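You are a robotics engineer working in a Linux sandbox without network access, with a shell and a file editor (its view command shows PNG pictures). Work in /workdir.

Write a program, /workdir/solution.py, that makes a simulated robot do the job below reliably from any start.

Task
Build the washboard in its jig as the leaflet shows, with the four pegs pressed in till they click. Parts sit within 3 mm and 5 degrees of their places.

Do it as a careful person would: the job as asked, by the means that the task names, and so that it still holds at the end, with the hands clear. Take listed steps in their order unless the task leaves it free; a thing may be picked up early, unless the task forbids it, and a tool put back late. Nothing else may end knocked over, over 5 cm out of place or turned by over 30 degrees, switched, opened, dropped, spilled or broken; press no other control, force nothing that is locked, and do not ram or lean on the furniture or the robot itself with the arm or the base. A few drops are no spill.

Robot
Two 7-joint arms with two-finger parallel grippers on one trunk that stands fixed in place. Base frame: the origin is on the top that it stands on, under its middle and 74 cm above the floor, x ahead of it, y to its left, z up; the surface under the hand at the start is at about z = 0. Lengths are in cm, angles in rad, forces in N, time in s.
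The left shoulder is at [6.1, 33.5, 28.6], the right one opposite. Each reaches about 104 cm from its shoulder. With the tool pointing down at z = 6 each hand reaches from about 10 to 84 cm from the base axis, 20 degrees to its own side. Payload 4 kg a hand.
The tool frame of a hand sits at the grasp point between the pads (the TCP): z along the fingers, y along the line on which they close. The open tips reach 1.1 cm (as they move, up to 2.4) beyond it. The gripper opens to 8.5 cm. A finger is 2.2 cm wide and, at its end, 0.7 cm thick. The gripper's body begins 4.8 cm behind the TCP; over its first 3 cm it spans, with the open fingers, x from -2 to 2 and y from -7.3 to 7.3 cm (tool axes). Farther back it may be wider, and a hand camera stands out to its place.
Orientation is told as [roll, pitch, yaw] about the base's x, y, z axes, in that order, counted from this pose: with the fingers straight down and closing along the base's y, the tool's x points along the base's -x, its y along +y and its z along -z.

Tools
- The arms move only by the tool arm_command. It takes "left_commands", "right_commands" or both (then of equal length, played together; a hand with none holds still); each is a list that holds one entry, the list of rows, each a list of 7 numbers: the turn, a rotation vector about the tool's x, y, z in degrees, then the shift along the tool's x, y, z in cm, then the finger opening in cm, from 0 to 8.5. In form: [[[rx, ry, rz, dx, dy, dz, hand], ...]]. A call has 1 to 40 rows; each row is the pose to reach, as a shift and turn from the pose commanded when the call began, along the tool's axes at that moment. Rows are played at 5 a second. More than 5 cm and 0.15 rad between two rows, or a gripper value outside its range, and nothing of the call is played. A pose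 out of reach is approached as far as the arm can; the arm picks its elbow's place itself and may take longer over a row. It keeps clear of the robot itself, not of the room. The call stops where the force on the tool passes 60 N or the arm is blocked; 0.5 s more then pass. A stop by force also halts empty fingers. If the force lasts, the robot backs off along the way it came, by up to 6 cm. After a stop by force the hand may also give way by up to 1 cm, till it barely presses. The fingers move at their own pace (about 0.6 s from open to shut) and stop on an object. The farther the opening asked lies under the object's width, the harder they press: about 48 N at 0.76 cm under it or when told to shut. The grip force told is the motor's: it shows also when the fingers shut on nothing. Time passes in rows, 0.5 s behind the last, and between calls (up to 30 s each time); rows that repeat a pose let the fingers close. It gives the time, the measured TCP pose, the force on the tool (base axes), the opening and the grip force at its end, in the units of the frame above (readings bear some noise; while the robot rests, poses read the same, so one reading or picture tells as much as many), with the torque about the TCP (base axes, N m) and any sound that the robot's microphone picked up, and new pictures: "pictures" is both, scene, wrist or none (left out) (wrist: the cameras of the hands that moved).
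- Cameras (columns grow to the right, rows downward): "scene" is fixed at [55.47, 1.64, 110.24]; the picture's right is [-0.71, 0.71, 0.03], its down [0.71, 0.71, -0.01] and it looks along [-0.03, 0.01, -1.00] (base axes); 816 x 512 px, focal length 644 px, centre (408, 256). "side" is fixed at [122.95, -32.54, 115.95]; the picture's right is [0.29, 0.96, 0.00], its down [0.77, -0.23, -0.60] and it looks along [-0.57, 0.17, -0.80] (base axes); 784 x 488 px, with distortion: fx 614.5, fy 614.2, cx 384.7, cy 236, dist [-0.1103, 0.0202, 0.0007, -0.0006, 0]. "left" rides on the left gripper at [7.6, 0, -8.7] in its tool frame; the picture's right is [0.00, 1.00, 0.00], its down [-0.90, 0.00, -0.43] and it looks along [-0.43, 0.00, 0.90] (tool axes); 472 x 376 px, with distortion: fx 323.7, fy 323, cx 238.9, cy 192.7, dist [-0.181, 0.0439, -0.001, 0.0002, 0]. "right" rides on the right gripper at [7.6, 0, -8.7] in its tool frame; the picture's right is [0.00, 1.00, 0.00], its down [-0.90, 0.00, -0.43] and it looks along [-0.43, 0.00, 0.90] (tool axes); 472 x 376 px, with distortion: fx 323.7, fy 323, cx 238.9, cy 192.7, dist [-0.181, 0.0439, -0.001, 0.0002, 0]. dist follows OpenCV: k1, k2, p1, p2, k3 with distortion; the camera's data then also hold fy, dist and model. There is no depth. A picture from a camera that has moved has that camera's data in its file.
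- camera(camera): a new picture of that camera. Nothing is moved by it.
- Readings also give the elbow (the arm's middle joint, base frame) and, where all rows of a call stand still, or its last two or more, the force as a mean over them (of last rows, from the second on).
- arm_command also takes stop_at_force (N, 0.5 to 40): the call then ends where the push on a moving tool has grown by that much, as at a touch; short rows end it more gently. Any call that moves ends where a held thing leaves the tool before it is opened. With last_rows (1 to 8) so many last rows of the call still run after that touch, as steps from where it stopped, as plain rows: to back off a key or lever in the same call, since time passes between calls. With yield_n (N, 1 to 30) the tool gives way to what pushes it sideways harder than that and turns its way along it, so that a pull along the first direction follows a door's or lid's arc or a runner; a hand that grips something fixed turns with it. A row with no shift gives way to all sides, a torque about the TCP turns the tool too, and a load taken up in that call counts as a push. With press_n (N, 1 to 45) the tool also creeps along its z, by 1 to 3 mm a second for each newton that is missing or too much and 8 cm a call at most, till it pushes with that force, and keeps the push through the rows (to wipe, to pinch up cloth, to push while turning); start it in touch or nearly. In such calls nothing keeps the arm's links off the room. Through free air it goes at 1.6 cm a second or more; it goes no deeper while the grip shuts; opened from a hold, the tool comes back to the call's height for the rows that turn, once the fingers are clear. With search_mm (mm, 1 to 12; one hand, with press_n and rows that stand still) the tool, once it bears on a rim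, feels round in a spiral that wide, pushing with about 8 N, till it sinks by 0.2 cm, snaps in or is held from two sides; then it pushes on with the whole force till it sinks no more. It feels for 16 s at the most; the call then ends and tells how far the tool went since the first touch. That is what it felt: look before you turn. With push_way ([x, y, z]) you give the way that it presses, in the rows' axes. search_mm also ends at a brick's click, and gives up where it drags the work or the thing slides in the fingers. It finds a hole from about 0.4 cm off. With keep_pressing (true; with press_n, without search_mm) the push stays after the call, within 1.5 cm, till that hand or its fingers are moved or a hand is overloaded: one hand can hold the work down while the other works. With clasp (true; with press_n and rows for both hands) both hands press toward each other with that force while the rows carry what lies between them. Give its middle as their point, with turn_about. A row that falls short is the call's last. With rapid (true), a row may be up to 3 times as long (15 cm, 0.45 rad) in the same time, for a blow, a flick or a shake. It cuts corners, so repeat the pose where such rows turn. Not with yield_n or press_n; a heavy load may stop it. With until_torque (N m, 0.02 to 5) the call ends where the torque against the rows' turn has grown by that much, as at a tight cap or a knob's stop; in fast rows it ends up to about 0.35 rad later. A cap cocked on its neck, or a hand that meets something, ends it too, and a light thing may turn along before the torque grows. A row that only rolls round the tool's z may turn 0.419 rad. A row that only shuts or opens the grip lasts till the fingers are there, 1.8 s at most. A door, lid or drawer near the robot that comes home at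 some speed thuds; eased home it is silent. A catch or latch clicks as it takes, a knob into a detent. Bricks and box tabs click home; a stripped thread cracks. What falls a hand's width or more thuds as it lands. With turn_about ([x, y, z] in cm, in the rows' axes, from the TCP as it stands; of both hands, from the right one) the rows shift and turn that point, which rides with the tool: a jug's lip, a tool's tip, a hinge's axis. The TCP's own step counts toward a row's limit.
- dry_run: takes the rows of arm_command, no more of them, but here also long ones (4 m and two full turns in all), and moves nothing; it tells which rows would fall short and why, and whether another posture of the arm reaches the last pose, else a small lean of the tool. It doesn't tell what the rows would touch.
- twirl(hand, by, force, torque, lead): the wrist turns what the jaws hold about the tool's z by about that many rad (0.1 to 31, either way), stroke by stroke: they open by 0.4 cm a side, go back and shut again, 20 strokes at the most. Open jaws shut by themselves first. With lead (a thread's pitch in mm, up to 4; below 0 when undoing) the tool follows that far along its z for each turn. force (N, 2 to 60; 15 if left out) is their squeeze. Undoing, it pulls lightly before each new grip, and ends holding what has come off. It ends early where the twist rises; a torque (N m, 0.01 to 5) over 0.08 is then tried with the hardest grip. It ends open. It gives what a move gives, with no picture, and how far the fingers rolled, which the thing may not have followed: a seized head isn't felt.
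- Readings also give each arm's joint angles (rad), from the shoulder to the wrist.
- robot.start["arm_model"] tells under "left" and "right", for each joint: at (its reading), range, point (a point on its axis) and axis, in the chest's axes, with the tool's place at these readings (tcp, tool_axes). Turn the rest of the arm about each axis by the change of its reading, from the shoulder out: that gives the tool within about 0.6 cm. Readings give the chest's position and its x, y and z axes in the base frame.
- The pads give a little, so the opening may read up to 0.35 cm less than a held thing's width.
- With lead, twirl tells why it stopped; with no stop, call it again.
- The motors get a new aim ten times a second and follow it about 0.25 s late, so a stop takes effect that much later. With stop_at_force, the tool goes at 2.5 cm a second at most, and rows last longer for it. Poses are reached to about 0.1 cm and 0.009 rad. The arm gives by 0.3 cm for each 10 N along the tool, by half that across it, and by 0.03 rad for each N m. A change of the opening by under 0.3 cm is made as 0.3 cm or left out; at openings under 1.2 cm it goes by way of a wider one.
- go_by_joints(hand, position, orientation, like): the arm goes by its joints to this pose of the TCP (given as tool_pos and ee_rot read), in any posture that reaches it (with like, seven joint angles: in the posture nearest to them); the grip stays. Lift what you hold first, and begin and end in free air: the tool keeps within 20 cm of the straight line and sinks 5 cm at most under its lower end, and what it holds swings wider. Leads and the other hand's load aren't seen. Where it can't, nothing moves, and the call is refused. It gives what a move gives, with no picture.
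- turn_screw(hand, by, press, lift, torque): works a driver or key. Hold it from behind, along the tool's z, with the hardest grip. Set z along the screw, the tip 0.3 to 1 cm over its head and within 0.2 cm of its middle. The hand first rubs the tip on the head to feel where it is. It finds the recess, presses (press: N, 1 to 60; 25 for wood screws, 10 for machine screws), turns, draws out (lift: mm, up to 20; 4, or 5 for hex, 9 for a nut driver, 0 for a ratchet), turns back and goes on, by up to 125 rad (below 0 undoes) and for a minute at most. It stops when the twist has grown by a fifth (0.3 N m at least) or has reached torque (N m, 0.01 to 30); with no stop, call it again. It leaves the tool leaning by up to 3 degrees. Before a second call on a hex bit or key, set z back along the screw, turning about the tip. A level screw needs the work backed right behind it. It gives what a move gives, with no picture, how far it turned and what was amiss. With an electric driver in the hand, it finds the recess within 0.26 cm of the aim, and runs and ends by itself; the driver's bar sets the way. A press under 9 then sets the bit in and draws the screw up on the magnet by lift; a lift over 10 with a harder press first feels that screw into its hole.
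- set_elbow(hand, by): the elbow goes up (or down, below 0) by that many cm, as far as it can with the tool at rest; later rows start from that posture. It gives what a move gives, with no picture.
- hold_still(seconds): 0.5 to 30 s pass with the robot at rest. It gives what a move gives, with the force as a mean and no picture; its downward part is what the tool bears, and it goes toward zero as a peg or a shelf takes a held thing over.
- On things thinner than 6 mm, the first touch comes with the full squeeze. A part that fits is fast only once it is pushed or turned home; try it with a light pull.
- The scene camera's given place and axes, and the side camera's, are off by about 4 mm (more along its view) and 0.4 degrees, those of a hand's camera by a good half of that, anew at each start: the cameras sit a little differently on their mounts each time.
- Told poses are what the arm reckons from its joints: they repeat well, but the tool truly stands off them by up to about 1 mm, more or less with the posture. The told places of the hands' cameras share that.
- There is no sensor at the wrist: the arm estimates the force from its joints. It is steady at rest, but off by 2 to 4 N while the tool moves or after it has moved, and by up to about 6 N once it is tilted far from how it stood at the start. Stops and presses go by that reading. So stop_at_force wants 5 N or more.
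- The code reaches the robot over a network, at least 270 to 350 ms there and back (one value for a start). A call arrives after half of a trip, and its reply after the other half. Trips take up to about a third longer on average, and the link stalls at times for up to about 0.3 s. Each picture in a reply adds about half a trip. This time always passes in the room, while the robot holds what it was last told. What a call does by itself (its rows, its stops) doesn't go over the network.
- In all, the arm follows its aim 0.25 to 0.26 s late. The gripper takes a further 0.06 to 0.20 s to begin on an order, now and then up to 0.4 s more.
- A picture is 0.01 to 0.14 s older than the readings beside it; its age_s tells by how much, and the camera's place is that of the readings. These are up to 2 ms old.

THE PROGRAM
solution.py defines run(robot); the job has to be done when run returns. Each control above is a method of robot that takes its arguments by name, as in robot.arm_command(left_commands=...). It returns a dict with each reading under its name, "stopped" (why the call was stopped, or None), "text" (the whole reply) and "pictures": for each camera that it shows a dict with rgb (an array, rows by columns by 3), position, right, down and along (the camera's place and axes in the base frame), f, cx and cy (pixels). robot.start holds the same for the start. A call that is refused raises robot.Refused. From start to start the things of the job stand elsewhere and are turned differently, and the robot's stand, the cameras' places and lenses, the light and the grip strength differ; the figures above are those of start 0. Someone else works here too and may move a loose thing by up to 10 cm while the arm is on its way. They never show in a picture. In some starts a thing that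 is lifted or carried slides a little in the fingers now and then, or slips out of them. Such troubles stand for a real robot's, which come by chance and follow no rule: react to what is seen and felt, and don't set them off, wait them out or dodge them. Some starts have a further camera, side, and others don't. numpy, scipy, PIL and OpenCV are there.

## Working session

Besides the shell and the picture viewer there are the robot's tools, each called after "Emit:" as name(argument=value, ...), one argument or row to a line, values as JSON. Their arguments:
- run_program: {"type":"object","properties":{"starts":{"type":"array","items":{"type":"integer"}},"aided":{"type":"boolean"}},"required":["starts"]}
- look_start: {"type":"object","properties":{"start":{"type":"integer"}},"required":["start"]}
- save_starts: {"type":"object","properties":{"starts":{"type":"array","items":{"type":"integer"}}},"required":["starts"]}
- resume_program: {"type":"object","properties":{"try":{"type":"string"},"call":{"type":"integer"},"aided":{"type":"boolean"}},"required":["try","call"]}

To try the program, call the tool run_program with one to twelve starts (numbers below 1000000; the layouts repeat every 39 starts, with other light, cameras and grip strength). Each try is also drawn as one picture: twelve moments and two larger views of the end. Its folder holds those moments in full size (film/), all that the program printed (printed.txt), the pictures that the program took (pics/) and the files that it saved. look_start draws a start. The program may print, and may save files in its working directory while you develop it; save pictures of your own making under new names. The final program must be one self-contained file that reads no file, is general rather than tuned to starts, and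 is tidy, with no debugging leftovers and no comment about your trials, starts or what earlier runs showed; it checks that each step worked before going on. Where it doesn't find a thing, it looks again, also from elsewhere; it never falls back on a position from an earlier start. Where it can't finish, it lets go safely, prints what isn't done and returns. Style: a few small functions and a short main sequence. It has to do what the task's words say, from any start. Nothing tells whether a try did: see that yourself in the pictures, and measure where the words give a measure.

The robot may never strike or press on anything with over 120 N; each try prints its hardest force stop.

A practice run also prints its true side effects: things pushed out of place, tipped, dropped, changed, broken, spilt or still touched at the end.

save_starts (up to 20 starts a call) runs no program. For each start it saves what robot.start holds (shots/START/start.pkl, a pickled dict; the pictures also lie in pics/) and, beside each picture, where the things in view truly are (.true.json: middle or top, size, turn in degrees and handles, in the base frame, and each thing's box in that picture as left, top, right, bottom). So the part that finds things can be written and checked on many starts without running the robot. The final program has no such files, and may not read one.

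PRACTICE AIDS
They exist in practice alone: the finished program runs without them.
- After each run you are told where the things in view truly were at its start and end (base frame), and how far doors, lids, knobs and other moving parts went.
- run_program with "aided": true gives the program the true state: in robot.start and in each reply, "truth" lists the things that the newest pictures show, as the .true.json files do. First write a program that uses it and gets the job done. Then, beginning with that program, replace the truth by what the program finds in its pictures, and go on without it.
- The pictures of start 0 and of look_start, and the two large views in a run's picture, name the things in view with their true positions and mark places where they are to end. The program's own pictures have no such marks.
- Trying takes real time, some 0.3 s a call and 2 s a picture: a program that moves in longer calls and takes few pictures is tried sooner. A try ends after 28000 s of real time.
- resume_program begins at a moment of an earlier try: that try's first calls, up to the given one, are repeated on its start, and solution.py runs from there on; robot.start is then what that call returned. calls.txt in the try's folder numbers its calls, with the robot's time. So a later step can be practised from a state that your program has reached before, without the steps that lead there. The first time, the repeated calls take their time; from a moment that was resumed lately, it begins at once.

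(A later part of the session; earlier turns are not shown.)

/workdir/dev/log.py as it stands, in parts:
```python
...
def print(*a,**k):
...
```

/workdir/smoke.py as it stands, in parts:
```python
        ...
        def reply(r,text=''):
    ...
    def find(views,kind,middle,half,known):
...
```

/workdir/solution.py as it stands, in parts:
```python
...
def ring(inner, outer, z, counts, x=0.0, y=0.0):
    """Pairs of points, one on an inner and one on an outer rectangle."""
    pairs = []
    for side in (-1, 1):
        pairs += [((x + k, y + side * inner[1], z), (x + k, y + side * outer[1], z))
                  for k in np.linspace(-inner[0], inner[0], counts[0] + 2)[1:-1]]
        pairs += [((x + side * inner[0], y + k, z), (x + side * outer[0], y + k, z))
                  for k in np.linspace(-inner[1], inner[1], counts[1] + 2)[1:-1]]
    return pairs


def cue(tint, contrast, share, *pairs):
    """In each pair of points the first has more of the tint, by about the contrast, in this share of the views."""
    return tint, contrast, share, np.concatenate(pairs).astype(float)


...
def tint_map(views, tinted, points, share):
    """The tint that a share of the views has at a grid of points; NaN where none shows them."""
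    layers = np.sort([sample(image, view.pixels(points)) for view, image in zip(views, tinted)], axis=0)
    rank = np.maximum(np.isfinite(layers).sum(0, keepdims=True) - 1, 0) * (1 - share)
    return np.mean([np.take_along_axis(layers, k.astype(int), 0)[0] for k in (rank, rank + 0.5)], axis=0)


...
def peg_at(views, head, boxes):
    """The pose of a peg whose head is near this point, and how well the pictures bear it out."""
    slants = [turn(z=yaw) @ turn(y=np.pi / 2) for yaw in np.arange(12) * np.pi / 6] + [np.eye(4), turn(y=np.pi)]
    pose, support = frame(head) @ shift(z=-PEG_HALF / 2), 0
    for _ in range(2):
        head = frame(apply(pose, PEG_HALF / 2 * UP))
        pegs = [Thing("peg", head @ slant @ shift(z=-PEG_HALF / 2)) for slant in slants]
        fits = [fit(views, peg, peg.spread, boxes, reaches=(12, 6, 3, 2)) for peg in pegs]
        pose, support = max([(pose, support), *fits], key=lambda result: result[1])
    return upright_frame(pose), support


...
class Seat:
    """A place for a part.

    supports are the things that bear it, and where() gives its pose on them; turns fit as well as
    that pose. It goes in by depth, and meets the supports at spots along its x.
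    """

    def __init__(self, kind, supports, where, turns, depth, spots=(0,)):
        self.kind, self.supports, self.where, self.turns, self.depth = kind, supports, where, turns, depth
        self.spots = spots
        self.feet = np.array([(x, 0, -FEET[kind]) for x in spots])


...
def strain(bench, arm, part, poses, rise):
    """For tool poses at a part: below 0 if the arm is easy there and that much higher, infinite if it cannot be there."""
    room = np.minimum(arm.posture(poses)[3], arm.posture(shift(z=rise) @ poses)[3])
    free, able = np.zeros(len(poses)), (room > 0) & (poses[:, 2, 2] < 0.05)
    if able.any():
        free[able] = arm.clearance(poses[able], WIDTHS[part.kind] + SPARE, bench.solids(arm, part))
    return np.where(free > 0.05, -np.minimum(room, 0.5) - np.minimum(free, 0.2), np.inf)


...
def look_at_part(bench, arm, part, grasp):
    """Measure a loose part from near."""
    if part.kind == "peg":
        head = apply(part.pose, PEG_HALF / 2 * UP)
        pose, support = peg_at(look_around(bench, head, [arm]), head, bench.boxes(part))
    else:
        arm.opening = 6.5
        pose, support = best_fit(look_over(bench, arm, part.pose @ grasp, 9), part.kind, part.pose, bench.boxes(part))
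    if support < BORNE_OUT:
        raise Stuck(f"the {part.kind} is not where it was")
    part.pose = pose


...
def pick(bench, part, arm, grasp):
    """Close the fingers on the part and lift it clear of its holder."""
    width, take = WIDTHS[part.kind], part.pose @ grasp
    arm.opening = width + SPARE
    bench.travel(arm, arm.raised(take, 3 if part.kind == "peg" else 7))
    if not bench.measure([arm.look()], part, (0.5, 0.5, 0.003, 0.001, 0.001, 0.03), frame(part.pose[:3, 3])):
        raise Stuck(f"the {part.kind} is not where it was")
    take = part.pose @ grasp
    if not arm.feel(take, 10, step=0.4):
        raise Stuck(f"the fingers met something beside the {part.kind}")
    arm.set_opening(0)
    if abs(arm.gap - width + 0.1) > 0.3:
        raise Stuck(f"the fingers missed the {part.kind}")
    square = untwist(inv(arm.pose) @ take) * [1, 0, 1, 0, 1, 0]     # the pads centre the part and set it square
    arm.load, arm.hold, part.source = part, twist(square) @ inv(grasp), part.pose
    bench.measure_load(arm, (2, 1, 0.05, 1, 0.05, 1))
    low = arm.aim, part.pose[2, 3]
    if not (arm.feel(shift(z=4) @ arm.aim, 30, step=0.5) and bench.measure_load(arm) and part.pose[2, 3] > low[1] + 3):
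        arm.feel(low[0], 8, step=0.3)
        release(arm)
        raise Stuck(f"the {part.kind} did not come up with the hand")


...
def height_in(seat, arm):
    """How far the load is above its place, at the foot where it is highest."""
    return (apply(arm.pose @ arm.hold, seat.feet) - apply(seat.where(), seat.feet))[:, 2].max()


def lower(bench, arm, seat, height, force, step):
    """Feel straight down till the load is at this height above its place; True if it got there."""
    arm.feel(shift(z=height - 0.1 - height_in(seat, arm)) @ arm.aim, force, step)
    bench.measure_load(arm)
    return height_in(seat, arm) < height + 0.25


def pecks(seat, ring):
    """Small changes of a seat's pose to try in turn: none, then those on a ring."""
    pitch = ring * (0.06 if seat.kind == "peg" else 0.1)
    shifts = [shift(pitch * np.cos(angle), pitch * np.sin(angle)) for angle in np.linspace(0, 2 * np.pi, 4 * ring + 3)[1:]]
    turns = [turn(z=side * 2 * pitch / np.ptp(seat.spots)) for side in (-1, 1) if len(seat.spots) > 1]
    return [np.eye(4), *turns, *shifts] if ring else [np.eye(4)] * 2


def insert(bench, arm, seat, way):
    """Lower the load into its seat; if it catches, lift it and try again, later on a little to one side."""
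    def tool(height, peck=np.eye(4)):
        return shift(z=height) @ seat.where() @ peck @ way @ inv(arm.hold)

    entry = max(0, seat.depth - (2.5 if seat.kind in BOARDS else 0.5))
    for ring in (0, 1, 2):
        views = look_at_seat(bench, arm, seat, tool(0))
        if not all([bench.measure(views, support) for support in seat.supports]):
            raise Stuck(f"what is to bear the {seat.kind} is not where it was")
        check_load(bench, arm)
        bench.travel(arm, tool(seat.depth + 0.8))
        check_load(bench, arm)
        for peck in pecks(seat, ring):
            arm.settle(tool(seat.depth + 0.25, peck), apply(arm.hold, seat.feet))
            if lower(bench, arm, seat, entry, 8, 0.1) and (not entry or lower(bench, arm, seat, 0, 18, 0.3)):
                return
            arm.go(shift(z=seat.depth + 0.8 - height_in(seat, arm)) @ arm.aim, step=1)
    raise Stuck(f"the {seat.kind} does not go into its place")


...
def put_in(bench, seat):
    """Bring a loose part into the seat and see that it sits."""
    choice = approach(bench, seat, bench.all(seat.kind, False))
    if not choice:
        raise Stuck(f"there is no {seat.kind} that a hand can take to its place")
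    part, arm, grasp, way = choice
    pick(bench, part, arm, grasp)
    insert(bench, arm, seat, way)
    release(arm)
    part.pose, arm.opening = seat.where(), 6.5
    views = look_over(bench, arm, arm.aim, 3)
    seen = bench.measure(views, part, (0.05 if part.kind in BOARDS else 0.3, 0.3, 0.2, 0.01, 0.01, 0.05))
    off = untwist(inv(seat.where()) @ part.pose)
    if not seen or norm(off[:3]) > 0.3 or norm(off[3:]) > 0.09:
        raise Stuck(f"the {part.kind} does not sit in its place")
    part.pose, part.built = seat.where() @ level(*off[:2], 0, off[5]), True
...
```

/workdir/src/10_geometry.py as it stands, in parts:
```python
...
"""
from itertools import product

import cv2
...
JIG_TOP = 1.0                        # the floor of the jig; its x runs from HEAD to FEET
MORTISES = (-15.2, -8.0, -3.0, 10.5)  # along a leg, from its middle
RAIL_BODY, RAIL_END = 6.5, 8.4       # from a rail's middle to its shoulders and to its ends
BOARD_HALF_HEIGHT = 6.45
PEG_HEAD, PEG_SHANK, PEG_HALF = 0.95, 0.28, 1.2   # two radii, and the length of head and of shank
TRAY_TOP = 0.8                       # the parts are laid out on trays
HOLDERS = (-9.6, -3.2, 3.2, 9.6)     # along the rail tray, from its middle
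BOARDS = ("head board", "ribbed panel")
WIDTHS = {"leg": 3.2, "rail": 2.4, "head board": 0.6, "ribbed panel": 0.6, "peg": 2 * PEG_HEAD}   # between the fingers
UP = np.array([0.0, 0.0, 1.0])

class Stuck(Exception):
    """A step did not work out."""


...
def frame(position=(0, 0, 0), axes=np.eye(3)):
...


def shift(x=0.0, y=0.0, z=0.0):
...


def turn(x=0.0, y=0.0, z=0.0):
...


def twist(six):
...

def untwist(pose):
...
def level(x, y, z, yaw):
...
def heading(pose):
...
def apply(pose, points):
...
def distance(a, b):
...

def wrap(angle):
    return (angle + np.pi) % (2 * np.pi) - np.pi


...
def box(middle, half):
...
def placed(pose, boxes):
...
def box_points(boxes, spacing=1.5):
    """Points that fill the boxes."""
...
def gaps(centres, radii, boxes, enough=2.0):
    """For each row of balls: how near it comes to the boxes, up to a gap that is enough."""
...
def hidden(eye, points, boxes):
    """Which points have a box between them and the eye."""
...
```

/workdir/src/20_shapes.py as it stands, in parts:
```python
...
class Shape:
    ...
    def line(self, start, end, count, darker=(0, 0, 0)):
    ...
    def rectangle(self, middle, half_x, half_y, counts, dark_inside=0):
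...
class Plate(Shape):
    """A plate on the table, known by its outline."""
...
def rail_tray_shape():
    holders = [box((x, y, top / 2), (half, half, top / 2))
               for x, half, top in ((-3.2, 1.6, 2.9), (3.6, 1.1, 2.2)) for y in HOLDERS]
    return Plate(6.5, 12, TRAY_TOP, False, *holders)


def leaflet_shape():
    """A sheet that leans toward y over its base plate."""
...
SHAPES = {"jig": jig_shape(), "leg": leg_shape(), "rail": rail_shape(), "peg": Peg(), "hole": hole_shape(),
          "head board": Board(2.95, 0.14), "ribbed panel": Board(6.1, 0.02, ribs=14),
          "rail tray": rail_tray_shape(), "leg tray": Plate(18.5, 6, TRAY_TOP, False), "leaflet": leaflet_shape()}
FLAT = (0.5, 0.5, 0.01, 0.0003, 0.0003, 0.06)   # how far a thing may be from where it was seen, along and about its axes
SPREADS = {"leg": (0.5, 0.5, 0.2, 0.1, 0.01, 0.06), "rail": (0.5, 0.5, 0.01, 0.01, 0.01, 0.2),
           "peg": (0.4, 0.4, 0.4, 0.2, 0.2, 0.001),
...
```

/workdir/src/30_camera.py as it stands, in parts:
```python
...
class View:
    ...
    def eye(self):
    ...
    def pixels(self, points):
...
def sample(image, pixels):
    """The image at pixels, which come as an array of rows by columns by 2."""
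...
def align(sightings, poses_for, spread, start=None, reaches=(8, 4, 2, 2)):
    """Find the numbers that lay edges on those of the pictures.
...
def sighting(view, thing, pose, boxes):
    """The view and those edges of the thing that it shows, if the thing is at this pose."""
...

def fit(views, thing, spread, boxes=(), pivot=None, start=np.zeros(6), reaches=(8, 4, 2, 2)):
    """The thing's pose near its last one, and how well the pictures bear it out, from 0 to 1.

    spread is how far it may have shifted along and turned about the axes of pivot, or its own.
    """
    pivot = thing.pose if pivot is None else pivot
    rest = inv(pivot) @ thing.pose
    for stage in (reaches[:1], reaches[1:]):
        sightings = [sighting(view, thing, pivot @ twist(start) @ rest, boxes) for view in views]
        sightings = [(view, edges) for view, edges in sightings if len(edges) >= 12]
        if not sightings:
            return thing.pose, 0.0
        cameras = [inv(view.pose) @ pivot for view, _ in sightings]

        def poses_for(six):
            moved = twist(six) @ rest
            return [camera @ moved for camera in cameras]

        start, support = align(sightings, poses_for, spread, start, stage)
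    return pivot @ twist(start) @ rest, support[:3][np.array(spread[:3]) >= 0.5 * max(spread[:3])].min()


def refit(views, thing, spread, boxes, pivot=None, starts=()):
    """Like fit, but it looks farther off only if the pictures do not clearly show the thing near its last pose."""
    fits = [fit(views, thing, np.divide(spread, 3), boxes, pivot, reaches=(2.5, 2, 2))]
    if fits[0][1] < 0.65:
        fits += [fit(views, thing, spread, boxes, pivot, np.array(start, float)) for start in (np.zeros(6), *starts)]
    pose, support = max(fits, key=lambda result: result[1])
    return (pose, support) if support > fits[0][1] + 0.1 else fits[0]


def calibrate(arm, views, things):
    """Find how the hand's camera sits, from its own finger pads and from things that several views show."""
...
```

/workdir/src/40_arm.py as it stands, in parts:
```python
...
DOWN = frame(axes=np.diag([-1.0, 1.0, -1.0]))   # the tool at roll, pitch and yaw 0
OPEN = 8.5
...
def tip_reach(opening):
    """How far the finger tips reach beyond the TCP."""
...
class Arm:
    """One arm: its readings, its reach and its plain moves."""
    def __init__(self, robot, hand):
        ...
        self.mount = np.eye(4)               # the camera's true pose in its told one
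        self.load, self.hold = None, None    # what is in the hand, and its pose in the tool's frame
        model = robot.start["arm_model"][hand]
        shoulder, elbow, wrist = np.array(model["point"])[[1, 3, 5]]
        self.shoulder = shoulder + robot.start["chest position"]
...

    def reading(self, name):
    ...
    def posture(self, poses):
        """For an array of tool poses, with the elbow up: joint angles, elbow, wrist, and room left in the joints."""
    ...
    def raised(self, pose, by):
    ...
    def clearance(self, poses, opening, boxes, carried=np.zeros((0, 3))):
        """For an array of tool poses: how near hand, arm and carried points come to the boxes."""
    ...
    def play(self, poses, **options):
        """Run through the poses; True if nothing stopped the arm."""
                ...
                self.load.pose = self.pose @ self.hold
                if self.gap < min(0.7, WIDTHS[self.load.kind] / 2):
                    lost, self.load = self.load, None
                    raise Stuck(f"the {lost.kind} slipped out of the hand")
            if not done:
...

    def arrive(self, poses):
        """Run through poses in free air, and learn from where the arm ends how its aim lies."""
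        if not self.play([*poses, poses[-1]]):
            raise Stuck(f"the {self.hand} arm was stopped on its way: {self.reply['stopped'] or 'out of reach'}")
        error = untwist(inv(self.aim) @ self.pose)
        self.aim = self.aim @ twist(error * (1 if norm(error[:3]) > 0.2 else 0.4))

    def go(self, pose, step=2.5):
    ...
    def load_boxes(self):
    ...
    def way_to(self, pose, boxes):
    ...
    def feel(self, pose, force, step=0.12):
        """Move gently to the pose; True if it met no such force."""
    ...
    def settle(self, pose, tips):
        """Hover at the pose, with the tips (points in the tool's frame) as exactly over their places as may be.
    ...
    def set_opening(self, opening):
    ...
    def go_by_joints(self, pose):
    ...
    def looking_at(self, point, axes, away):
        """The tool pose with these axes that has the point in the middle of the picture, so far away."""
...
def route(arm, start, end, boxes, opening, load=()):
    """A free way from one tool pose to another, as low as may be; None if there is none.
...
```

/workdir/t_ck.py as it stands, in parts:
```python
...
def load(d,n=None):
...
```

View /workdir/v/a.png

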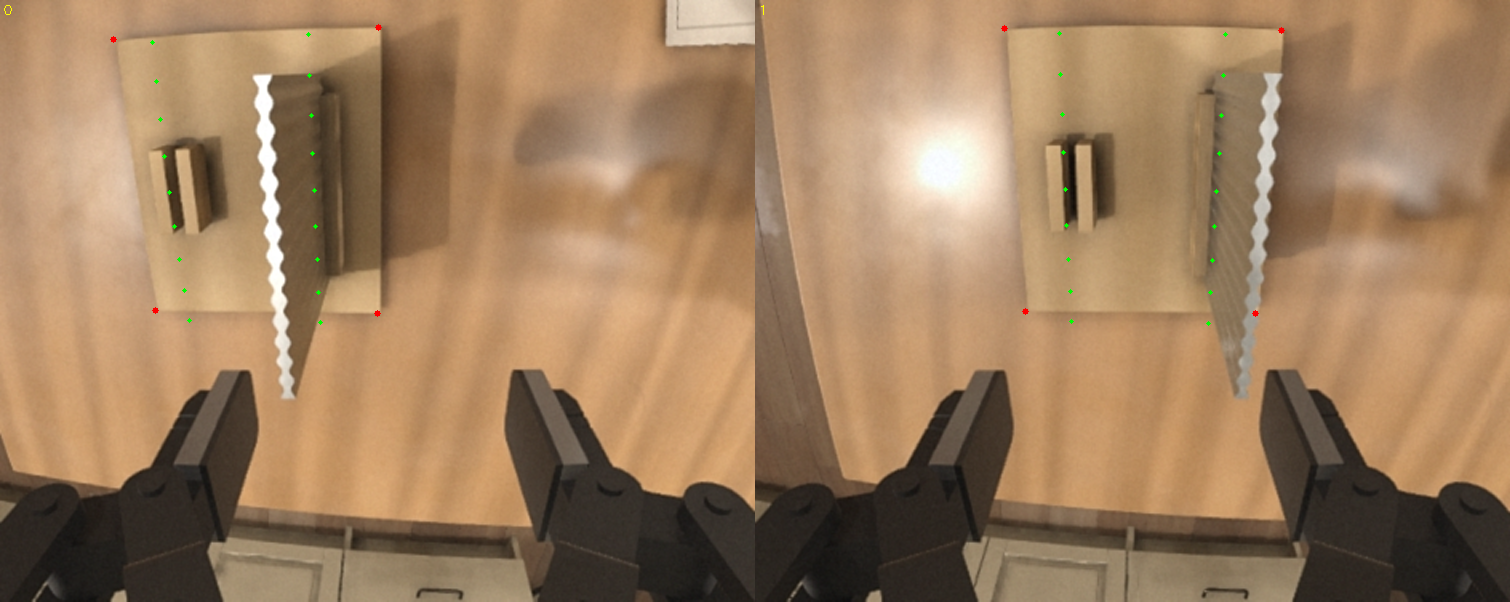

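```bash
cd /workdir && python3 - <<'E'
import re
def sub(f,a,b,n=1):
    s=open(f).read(); assert a in s,(f,a); open(f,'w').write(s.replace(a,b,n))
# geometry
f='src/10_geometry.py'
sub(f,'from itertools import product\n','from collections import namedtuple\nfrom itertools import product\n')
sub(f,'''BOARDS = ("head board", "ribbed panel")
WIDTHS = {"leg": 3.2, "rail": 2.4, "head board": 0.6, "ribbed panel": 0.6, "peg": 2 * PEG_HEAD}   # between the fingers
''','''RIB = 0.87                           # from one rib of the panel to the next
BOARDS = ("head board", "ribbed panel")
''')
sub(f,'''    """A step did not work out."""
''','''    """A step did not work out; astray is a thing that has to be looked for anew."""

    def __init__(self, why, astray=None):
        super().__init__(why)
        self.astray = astray
''')
sub(f,'''def wrap(angle):''','''def angle_between(a, b):
    return norm(untwist(inv(a) @ b)[3:])


def wrap(angle):''')
# shapes
f='src/20_shapes.py'
sub(f,'(3.6, 1.1, 2.2)) for y in HOLDERS]\n    return Plate(6.5, 12, TRAY_TOP, False, *holders)\n','''(3.6, 1.2, 2.2)) for y in HOLDERS]
    return Plate(6.5, 12, TRAY_TOP, False, *holders)


def panel_tray_shape():
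    return Plate(7.5, 8.5, TRAY_TOP, False, *(box((x, 0, 1.6), (1.15, half, 1.6)) for x, half in ((-4.1, 4.9), (4.1, 2.35))))
''')
sub(f,'''"leg tray": Plate(18.5, 6, TRAY_TOP, False), "leaflet": leaflet_shape()}''','''"panel tray": panel_tray_shape(),
          "leg tray": Plate(18.5, 6, TRAY_TOP, False), "leaflet": leaflet_shape()}''')
s=open(f).read();i=s.index('SPREADS = {')
open(f,'w').write(s[:i]+'''ANYHOW = (0.5, 0.5, 0.5, 0.1, 0.1, 0.1)
SPREADS = {"leg": (0.5, 0.5, 0.2, 0.1, 0.01, 0.06), "rail": (0.5, 0.5, 0.01, 0.01, 0.01, 0.2),
           **dict.fromkeys(BOARDS, (0.5, 0.5, 0.01, 0.03, 0.0003, 0.1))}


class Thing:
    """Something on the table, where it was last seen."""

    def __init__(self, kind, pose, fallen=False):
        self.kind, self.pose = kind, pose
        self.shape = SHAPES[kind]
        self.fallen = fallen    # whether it may lie anyhow, not as the kit is laid out
        self.source = pose      # where it was last picked up
        self.built = False      # whether it is in its place in the washboard
        self.pressed = False    # of a peg: whether it is home

    @property
    def spread(self):
        return np.array(FLAT if self.built else ANYHOW if self.fallen else SPREADS.get(self.kind, FLAT))

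    def boxes(self):
        return placed(self.pose, self.shape.boxes)


''')
# camera
f='src/30_camera.py'
s=open(f).read();i=s.index('def fit(');j=s.index('def refit(')
open(f,'w').write(s[:i]+'''def fit(views, thing, spread, boxes=(), pivot=None, start=np.zeros(6), reaches=(8, 4, 2, 2), play=0.0):
    """The thing's pose near its last one, and how well the pictures bear it out, from 0 to 1.

    spread is how far it may have shifted along and turned about the axes of pivot, or its own;
    play is how far each camera may be from its place.
    """
    pivot = thing.pose if pivot is None else pivot
    rest, cameras = inv(pivot) @ thing.pose, [inv(view.pose) @ pivot for view in views]
    plays = np.full(2 * len(views) if play else 0, play)
    numbers = np.r_[start, 0 * plays]
    for stage in (reaches[:1], reaches[1:]):
        sightings = [sighting(view, thing, pivot @ twist(numbers[:6]) @ rest, boxes) for view in views]
        used = [k for k, (_, edges) in enumerate(sightings) if len(edges) >= 12]
        if not used:
            return thing.pose, 0.0

        def poses_for(guess):
            moved = twist(guess[:6]) @ rest
            return [shift(*guess[6 + 2 * k:8 + 2 * k]) @ cameras[k] @ moved for k in used]

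        numbers, support = align([sightings[k] for k in used], poses_for, np.r_[spread, plays], numbers, stage)
    return pivot @ twist(numbers[:6]) @ rest, support[:3][np.array(spread[:3]) >= 0.5 * max(spread[:3])].min()


def best_of(fits):
    return max(fits, key=lambda result: result[1])


'''+s[j:])
sub(f,'pose, support = max(fits, key=lambda result: result[1])\n    return (pose','pose, support = best_of(fits)\n    return (pose')
# arm
f='src/40_arm.py'
sub(f,'''        self.load, self.hold = None, None    # what is in the hand, and its pose in the tool's frame
''','''        self.load, self.hold = None, None    # what is in the hand, and its pose in the tool's frame
        self.width = 0.0                     # of the load, between the fingers
''')
sub(f,'''                if self.gap < min(0.7, WIDTHS[self.load.kind] / 2):
                    lost, self.load = self.load, None
                    raise Stuck(f"the {lost.kind} slipped out of the hand")''','''                if self.gap < min(0.7, self.width / 2):
                    lost, self.load = self.load, None
                    raise Stuck(f"the {lost.kind} slipped out of the hand", lost)''')
sub(f,'''        if not self.play([*poses, poses[-1]]):
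            raise Stuck(f"the {self.hand} arm was stopped on its way: {self.reply['stopped'] or 'out of reach'}")
''','''        turned = np.cumsum([angle_between(a, b) for a, b in zip([self.aim, *poses], poses)])
        for stretch in np.split(np.array([*poses, poses[-1]]), np.flatnonzero(np.diff(turned // 1.0)) + 1):
            if not self.play(stretch):
                raise Stuck(f"the {self.hand} arm was stopped on its way: {self.reply['stopped'] or 'out of reach'}")
            if turned[-1] > 0.3 and abs(self.reading("joint angles")[2]) > 0.3:     # turning the hand lowers the elbow
                self.reply = self.robot.set_elbow(hand=self.hand, by=15)
''')
E
cat > src/50_find.py <<'E'
# ---------------------------------------------------------------- finding things

WHOLE_TABLE = (45, -5), (40, 50)                # its middle and half its size
CELL = 1 / 3                                    # of the maps that things are looked for in
DARK, BRIGHT, RED, PALE = (-1, 0, 0), (1, 0, 0), (1, -1, 0), (-1, 1, 0)   # weights of log red, green and blue
GREY, PLUM = (-1, 0, 1), (0.3, -1.3, 1)


def ring(inner, outer, z, counts, x=0.0, y=0.0):
    """Pairs of points, one on an inner and one on an outer rectangle."""
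    pairs = []
    for side in (-1, 1):
        pairs += [((x + k, y + side * inner[1], z), (x + k, y + side * outer[1], z))
                  for k in np.linspace(-inner[0], inner[0], counts[0] + 2)[1:-1]]
        pairs += [((x + side * inner[0], y + k, z), (x + side * outer[0], y + k, z))
                  for k in np.linspace(-inner[1], inner[1], counts[1] + 2)[1:-1]]
    return pairs


def cue(tint, contrast, share, *pairs):
    """In each pair of points the first has more of the tint, by about the contrast, in this share of the views."""
    return tint, contrast, share, np.concatenate(pairs).astype(float)


def tray_look(least, half_x, half_y, counts):
    rim = ring((half_x - 0.6, half_y - 0.6), (half_x + 0.6, half_y + 0.6), 0.6, counts)
    return Look(least, [0], 120, [cue(PALE, 0.1, 0.5, rim)])


# How a thing looks from above: the least merit of a find, the heights and the number of headings to try,
# the cues, and the thing's pose in the level frame that the cues are given in.
Look = namedtuple("Look", "least heights headings cues lie", defaults=[np.eye(4)])
UNDER = np.array([0, 0.9, 2, 3.2])              # how high what a fallen part lies on may be
LABELS = [((x, 3, 1), (x, -3, 1)) for x in (-16.8, -16, -15.2, -14.4, 14.8, 15.6, 16.4, 17.2)]
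SHEET = [ring((19.5, 0), (23, 6), z, (count, 1), y=z / 2 - 9.4) for z, count in ((8, 0), (16, 0), (24, 6))]
LEG_CUES = [cue(DARK, 0.9, 0.5, *(ring((0.2, 0.25), (1.15, 1.2), 1, (1, 1), x) for x in MORTISES))]
RAIL_CUES = [cue(DARK, 0.7, 0.6, ring((0, 0), (0.55, 0.55), RAIL_END, (1, 1))),
             cue(RED, 0.15, 0.9, *(ring((0.3, 0.3), (2.6, 2.6), z, (1, 1)) for z in (-4.4, 0.6, 5.6)))]
HEAD_CUES = [cue(tint, contrast, 0.6, ring((0.5, 0.5), (1.5, 1.5), 0, (3, 3))) for tint, contrast in ((DARK, 0.35), (PLUM, 0.1))]
LAID_OUT = {
    "jig": Look(0.25, [0], 180, [cue(DARK, 0.5, 0.5, ring((18.2, 3.2), (19.8, 4.8), 0.5, (10, 4)), LABELS)]),
    "leaflet": Look(0.15, [0], 90, [cue(GREY, 0.4, 0.8, ring((19.5, 8.2), (22.5, 11.2), 0, (8, 4)), *SHEET)]),
    "leg": Look(0.4, [1.8], 240, LEG_CUES),
    "rail": Look(0.22, [9.4], 1, RAIL_CUES),
    "head board": Look(0.25, [7.3], 72, [cue(RED, 0.4, 0.5, *(ring((2.4, 0), (3.8, 2.5), z, (3, 1)) for z in (-2.3, 1.7, 5.7)))]),
    "ribbed panel": Look(0.18, [7.3], 72, [cue(GREY, 0.3, 0.8, *(ring((5.5, 0), (7, 2.5), z, (4, 1)) for z in (-2.3, 1.7, 5.7)))]),
    "rail tray": tray_look(0.18, 6.5, 12, (6, 10)),
    "leg tray": tray_look(0.15, 18.5, 6, (14, 5)),
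    "panel tray": tray_look(0.18, 7.5, 8.5, (7, 8)),
}
FALLEN = {
    "leg": [Look(0.36, 1 + UNDER, 240, LEG_CUES)],
    "rail": [Look(0.22, RAIL_END + UNDER, 1, RAIL_CUES),
             Look(0.36, 1.2 + UNDER, 72, [cue(BRIGHT, 0.2, 0.5, ring((7, 0.8), (7.2, 1.7), 1.2, (8, 0)))], turn(y=np.pi / 2))],
    "head board": [Look(0.36, 0.3 + UNDER, 72, [cue(RED, 0.4, 0.5, ring((2.3, 5.8), (3.7, 7.2), 0.3, (3, 6)))], turn(x=np.pi / 2))],
    "ribbed panel": [Look(0.36, 0.3 + UNDER, 72, [cue(GREY, 0.4, 0.5, ring((5.3, 5.6), (6.9, 7.3), 0.3, (5, 5)))], turn(x=np.pi / 2))],
    "peg": [Look(0.3, [0.8, 1.7, 2.9], 1, HEAD_CUES, shift(z=-PEG_HALF / 2))],
}
PEG_ON_TOP = FALLEN["peg"][0]._replace(heights=[19])


def tint_map(views, tinted, points, share):
    """The tint that a share of the views has at a grid of points; NaN where none shows them."""
    layers = np.sort([sample(image, view.pixels(points)) for view, image in zip(views, tinted)], axis=0)
    rank = np.maximum(np.isfinite(layers).sum(0, keepdims=True) - 1, 0) * (1 - share)
    return np.mean([np.take_along_axis(layers, k.astype(int), 0)[0] for k in (rank, rank + 0.5)], axis=0)


def scan(views, look, middle, half, masks, count):
    """For each height of a look: the poses in a rectangle of the table that best have it, with scores from 0 to 1."""
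    yaws = np.arange(look.headings) * 2 * np.pi / look.headings
    corner, (rows, columns) = np.subtract(middle[:2], half), (int(2 * size / CELL) for size in half)
    tints = [[view.tinted(tint, masks) / contrast for view in views] for tint, contrast, _, _ in look.cues]
    for height in look.heights:
        scores = np.zeros((len(yaws), rows, columns), np.float32)
        for tinted, (_, _, share, pairs) in zip(tints, look.cues):
            margin = int(norm(pairs[..., :2], axis=-1).max() / CELL) + 2
            ground = corner + CELL * (np.dstack(np.indices((rows + 2 * margin, columns + 2 * margin))) - margin)
            for z in np.unique(pairs[..., 2]):
                plane = tint_map(views, tinted, np.dstack([ground, np.full(ground.shape[:2], height + z)]), share)
                for yaw, score in zip(yaws, scores):
                    for ends in np.rint(apply(turn(z=yaw), pairs[pairs[:, 0, 2] == z])[..., :2] / CELL).astype(int) + margin:
                        more, less = (plane[i:i + rows, j:j + columns] for i, j in ends)
                        score += np.fmin(np.fmax(more - less, 0), 1) / (len(pairs) * len(look.cues))
        best = scores.max(0)
        peaks = np.argwhere(best == cv2.dilate(best, np.ones((9, 9))))
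        for i, j in peaks[np.argsort(-best[tuple(peaks.T)])[:count]]:
            yield level(*corner + CELL * np.array([i, j]), height, yaws[scores[:, i, j].argmax()]) @ look.lie, best[i, j]


SWAYS = [shift(y=y + 6.5 * lean) @ turn(lean, 0, yaw) for y, lean, yaw in product((-1.2, 0, 1.2), (-0.04, 0.04), (-0.15, 0, 0.15))]
RIBS = [shift(count * RIB) for count in (-2, -1, 1, 2)]
TILTS = [turn(*0.2 * axis) for axis in (*np.eye(3), *-np.eye(3))]
CHANGES = {   # by kind, and whether it has fallen: the changes of a pose that a fit does not find by itself
    ("leaflet", False): [shift(y=y) for y in (-1.5, 1.5)],
    ("leg", False): [shift(z=-0.8), *(shift(z=-0.3) @ turn(roll) for roll in (-0.25, 0.25))],
    ("rail", False): [turn(z=k * np.pi / 6) for k in range(1, 6)],
    ("head board", False): SWAYS,
    ("ribbed panel", False): SWAYS + RIBS,
    ("leg", True): [*TILTS, turn(y=-0.1), turn(y=0.1), shift(z=-0.8), shift(z=0.8)],
    ("rail", True): [*TILTS, shift(z=-1.5), shift(z=1.5), *(turn(z=k * np.pi / 6) for k in range(1, 6))],
    ("head board", True): [*TILTS, shift(y=-0.8), shift(y=0.8)],
    ("ribbed panel", True): [*TILTS, shift(y=-0.8), shift(y=0.8), turn(y=np.pi / 2), *RIBS],
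}


def best_fit(views, thing, boxes):
    """The best fit near the thing's last pose, or near those that its likely changes lead to."""
    changes = [np.eye(4), *CHANGES.get((thing.kind, thing.fallen), [])]
    best = thing.pose, 0.0
    for _ in range(3):
        start = best[0]
        best = best_of([best, *(fit(views, Thing(thing.kind, start @ change), thing.spread, boxes) for change in changes)])
        if best[1] < 0.15 or (distance(best[0], start) < 0.3 and angle_between(best[0], start) < 0.1):
            break
    return best


def apart(a, b):
    return norm((a.pose - b.pose)[:3, 3] * [1, 1, 0.5]) > 1.6


def confirm(views, guesses, known, count):
    """So many of the guesses, the surest first, as far as the edges in the pictures bear them out.

    A guess is a thing, its score in units of the least merit, and how likely its place is. Pegs are
    too small for this: they are taken on their score.
    """
    finds = []
    for thing, score, odds in sorted(guesses, key=lambda guess: -guess[1] * guess[2])[:8 + 4 * count]:
        if score < 1 or (len(finds) >= count and score * odds < finds[count - 1][0]):
            continue
        thing.pose, support = (thing.pose, 1) if thing.kind == "peg" else best_fit(views, thing, known)
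        merit = score * odds * support
        if score * support > 1 and all(apart(thing, other) or merit > rival for rival, other in finds):
            finds = sorted([(merit, thing), *(find for find in finds if apart(thing, find[1]))], key=lambda find: -find[0])
    return [thing for _, thing in finds[:count]]


def head_of(pose):
    return apply(pose, PEG_HALF / 2 * UP)


def peg_pose(head, slant, yaw):
    return frame(head) @ turn(z=yaw) @ turn(y=slant) @ shift(z=-PEG_HALF / 2)


def peg_at(views, near, boxes):
    """The pose of a peg whose head is near this point, and how well the pictures bear it out.

    Of a plumb peg the pictures show only the head: if that is high, it stands on its shank.
    """
    slants = [(0, 0), (np.pi, 0), *((np.pi / 2, k * np.pi / 6) for k in range(12)), *((2.2, k * np.pi / 4) for k in range(8))]

    def fits_at(head):
        return [fit(views, Thing("peg", peg_pose(head, *way)), (0.4, 0.4, 0.4, 0.2, 0.2, 0.001), boxes,
                    reaches=(8, 5, 3, 2, 2), play=0.05) for way in slants]

    look = Look(0, np.maximum(near[2] + np.array([-1, 0, 1]), 0.6), 1, HEAD_CUES)
    best = best_of([one for spot, _ in scan(views, look, near, (2.5, 2.5), [], 1) for one in fits_at(spot[:3, 3])])
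    pose, support = best_of([best, *fits_at(head_of(best[0]))])
    head, slant = head_of(pose), np.arccos(np.clip(pose[2, 2], -1, 1))
    if min(slant, np.pi - slant) < 0.3:
        slant = np.pi * (head[2] < 2.1)
    elif abs(slant - np.pi / 2) < 0.12:
        slant = np.pi / 2
    return peg_pose(head, slant, np.arctan2(pose[1, 2], pose[0, 2])), support


E
cat > src/60_bench.py <<'E'
# ---------------------------------------------------------------- the bench

TABLE = box((50, 0, -10), (200, 200, 10))
COUNTS = {"leg": 2, "rail": 4, "peg": 4}           # of all other kinds there is one
TRAYS = {"rail tray": "rail", "panel tray": "ribbed panel", "leg tray": "leg"}   # and what is on its side toward -x
LOOKOUTS = ((42, 36, 40, -1.57, 0), (66, 28, 36, np.pi, 0.45), (62, 10, 36, np.pi, 0.3), (46, 8, 38, 1.4, 0),
            (30, 20, 40, np.pi, 0))                # x, y, z, yaw and tilt of the left tool; the right one mirrors them
AROUND = [turn(z=yaw) for yaw in np.arange(24) * np.pi / 12]
IN_HAND = np.array([0.4, 0.06, 0.4, 0.01, 0.05, 0.01])   # how far a load may have moved, along and about the tool's axes
BORNE_OUT = 0.4                                    # the least support of a measurement


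def bears_out(pose, support, before):
    """Whether to believe a measurement; less will do if it shows no change."""
    return support > BORNE_OUT or (support > BORNE_OUT / 2 and distance(pose, before) < 0.12)


class Bench:
    """The arms and all that is known of the things on the table."""

    def __init__(self, robot):
        self.robot = robot
        self.arms = [Arm(robot, "left"), Arm(robot, "right")]
        self.things = []
        self.leads = {}      # by kind: places to look near
        self.refuted = []    # things that turned out not to be there
        self.hints = []      # things as they would be if they had slipped into their seat

    def all(self, kind, built=None):
        return [thing for thing in self.things if thing.kind == kind and built in (None, thing.built)]

    def missing(self, kind):
        return COUNTS.get(kind, 1) - len(self.all(kind))

    def forget(self, thing):
        self.things.remove(thing)
        self.leads[thing.kind] = [thing.pose[:3, 3], *self.leads.get(thing.kind, [])[-1:]]

    def boxes(self, *but):
        """The boxes of all things on the table but these, which may also be given by their kind."""
        but = [*but, *(arm.load for arm in self.arms)]
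        return [one for thing in self.things if thing not in but and thing.kind not in but for one in thing.boxes()]

    def solids(self, arm, *but):
        """What the arm has to keep clear of, once the other one is at rest."""
        other, = (self.lookout(one, 0) for one in self.arms if one is not arm)
        return [TABLE, box(other[:3, 3] + 20 * UP, (8, 6, 22)), *self.boxes(*but)]

    def free(self, arm, poses):
        """At which of the poses the arm and its load are well clear of everything."""
        return arm.clearance(poses, max(arm.gap, arm.opening), self.solids(arm), box_points(arm.load_boxes())) > 1.2

    @staticmethod
    def lookout(arm, number, aside=0.0):
        """A pose high over the table; the first is where the arm rests."""
        x, y, z, yaw, tilt = LOOKOUTS[number]
        side = np.sign(arm.shoulder[1])
        return level(x - 4 * aside, side * (y + 6 * aside), z, side * (yaw + 0.4 * aside)) @ DOWN @ turn(y=tilt)

    def rest(self, arm):
        if distance(arm.aim, self.lookout(arm, 0)) > 1:
            arm.travel(self.lookout(arm, 0), self.solids(arm))

    def travel(self, arm, pose):
        """Take the arm to the pose clear of everything, with the other arm out of the way."""
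        for other in self.arms:
            if other is not arm:
                self.rest(other)
        arm.travel(pose, self.solids(arm))

    def views_from(self, arm, poses):
        """Pictures from the poses, or from higher up where something is near; some may be out of reach."""
        views = []
        for pose in poses:
            tries = np.array([arm.raised(pose, by) for by in (0, 3, 6, 10)])
            free = self.free(arm, tries)
            if free.any() and arm.way_to(tries[free][0], self.solids(arm)):
                self.travel(arm, tries[free][0])
                views.append(arm.look())
        return views

    def look_over(self, arm, pose, height):
        """Two pictures from above a tool pose, one from each side."""
        across = pose[:3, 1] * [1, 1, 0] / norm(pose[:2, 1])
        sides = [arm.raised(frame(side * across) @ pose, height) for side in (-4, 4)]
        return self.views_from(arm, sorted(sides, key=lambda side: distance(side, arm.aim)))

    def look_closely(self, arms, point, nearest, *but):
        """Three pictures of a point, side by side, from where a hand has the best view of it past all things but these."""
        around, boxes, options = point + np.r_[np.eye(3), -np.eye(2, 3)], self.boxes(*but), []
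        for arm in arms:
            arm.opening = 0 if arm.load else OPEN
            for way, tilt, farther in product(AROUND[::2], (0, 0.45), (0, 5, 11)):
                middle = arm.looking_at(point, way @ DOWN @ turn(y=tilt), nearest + farther)
                poses = np.array([middle @ shift(y=y) for y in (-5, 0, 5)])
                room = arm.posture(poses)[3].min()
                if room > 0 and self.free(arm, poses).all():
                    hid = np.mean([hidden(eye, around, boxes) for eye in (poses @ arm.camera)[:, :3, 3]])
                    effort = distance(arm.aim, middle) / 200 + angle_between(arm.aim, middle) / 30
                    options.append((hid + farther / 30 + tilt / 3 + effort - min(room, 0.4), arm, poses))
        return self.views_from(*min(options, key=lambda option: option[0])[1:]) if options else []

    def measure(self, views, thing, spread=None, pivot=None):
        """Correct the pose of a thing that has hardly moved; True if the pictures bear it out."""
        pose, support = refit(views, thing, thing.spread if spread is None else spread, self.boxes(thing), pivot)
        seen = bears_out(pose, support, thing.pose)
        if seen:
            thing.pose = pose
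        return seen

    def measure_load(self, arm, freedom=1.0):
        """Correct how the load sits in the hand; True if a picture bears it out."""
        view = arm.look(at_load=True)
        arm.load.pose = view.tool @ arm.hold
        pivot = level(*apply(view.tool, (0, 0, 1.8)), heading(view.tool @ turn(z=np.pi / 2)) - np.pi / 2)
        spread = IN_HAND * freedom * [0.2 if arm.load.kind == "peg" else 1, 1, 1, 1, 1, 1]
        far = {"rail": 5.0, "peg": 0.5}.get(arm.load.kind, 2.0) * spread[2] / IN_HAND[2]
        slides = [(0, 0, -by, 0, 0, 0) for by in np.arange(0.4, far, 0.4)]
        swings = [(0, 0, 0, 0, by * spread[4], 0) for by in (-8, -5, -2.5, 2.5, 5, 8)]
        pose, support = refit([view], arm.load, spread, self.boxes(), pivot, slides + swings)
        seen = bears_out(pose, support, arm.load.pose)
        if seen:
            arm.load.pose, arm.hold = pose, inv(view.tool) @ pose
        return seen


# ---------------------------------------------------------------- taking stock


def guesses(bench, views, kind, anyhow):
    """Where things of a kind may be, as confirm() takes them; anyhow, if they may have fallen."""
    looks = [(LAID_OUT[kind], False, bench.boxes(*TRAYS))] if kind in LAID_OUT else []
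    looks += [(look, True, bench.boxes("jig", *TRAYS)) for look in FALLEN.get(kind, []) if anyhow]
    regions = [(place, (12, 12) if kind in TRAYS else (25, 25), 1.0) for place in bench.leads.get(kind, [])]
    regions += [] if kind in TRAYS else [(*WHOLE_TABLE, 0.6)]
    found = [(Thing(kind, hint.pose, True), 2.2, 1.0) for hint in bench.hints if hint.kind == kind != "peg"]
    for (look, fallen, masks), (middle, half, odds) in product(looks, regions):
        found += [(Thing(kind, pose, fallen), score / look.least, odds)
                  for pose, score in scan(views, look, middle, half, masks, 10)]
    if kind == "peg" and bench.hints[0].kind == "peg":
        found += [(Thing(kind, pose, True), score / PEG_ON_TOP.least, 0.8)
                  for pose, score in scan(views, PEG_ON_TOP, bench.all("jig")[0].pose[:3, 3], (18, 18), [], 6)]
    return [(thing, score, odds * 0.5 ** sum(not apart(thing, other) for other in bench.refuted if other.kind == kind))
            for thing, score, odds in found if all(apart(thing, other) for other in bench.all(kind))]


def search(bench, views, kind, anyhow=False):
    """Add the things of a kind that are still missing, as far as the pictures show them."""
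    if bench.missing(kind):
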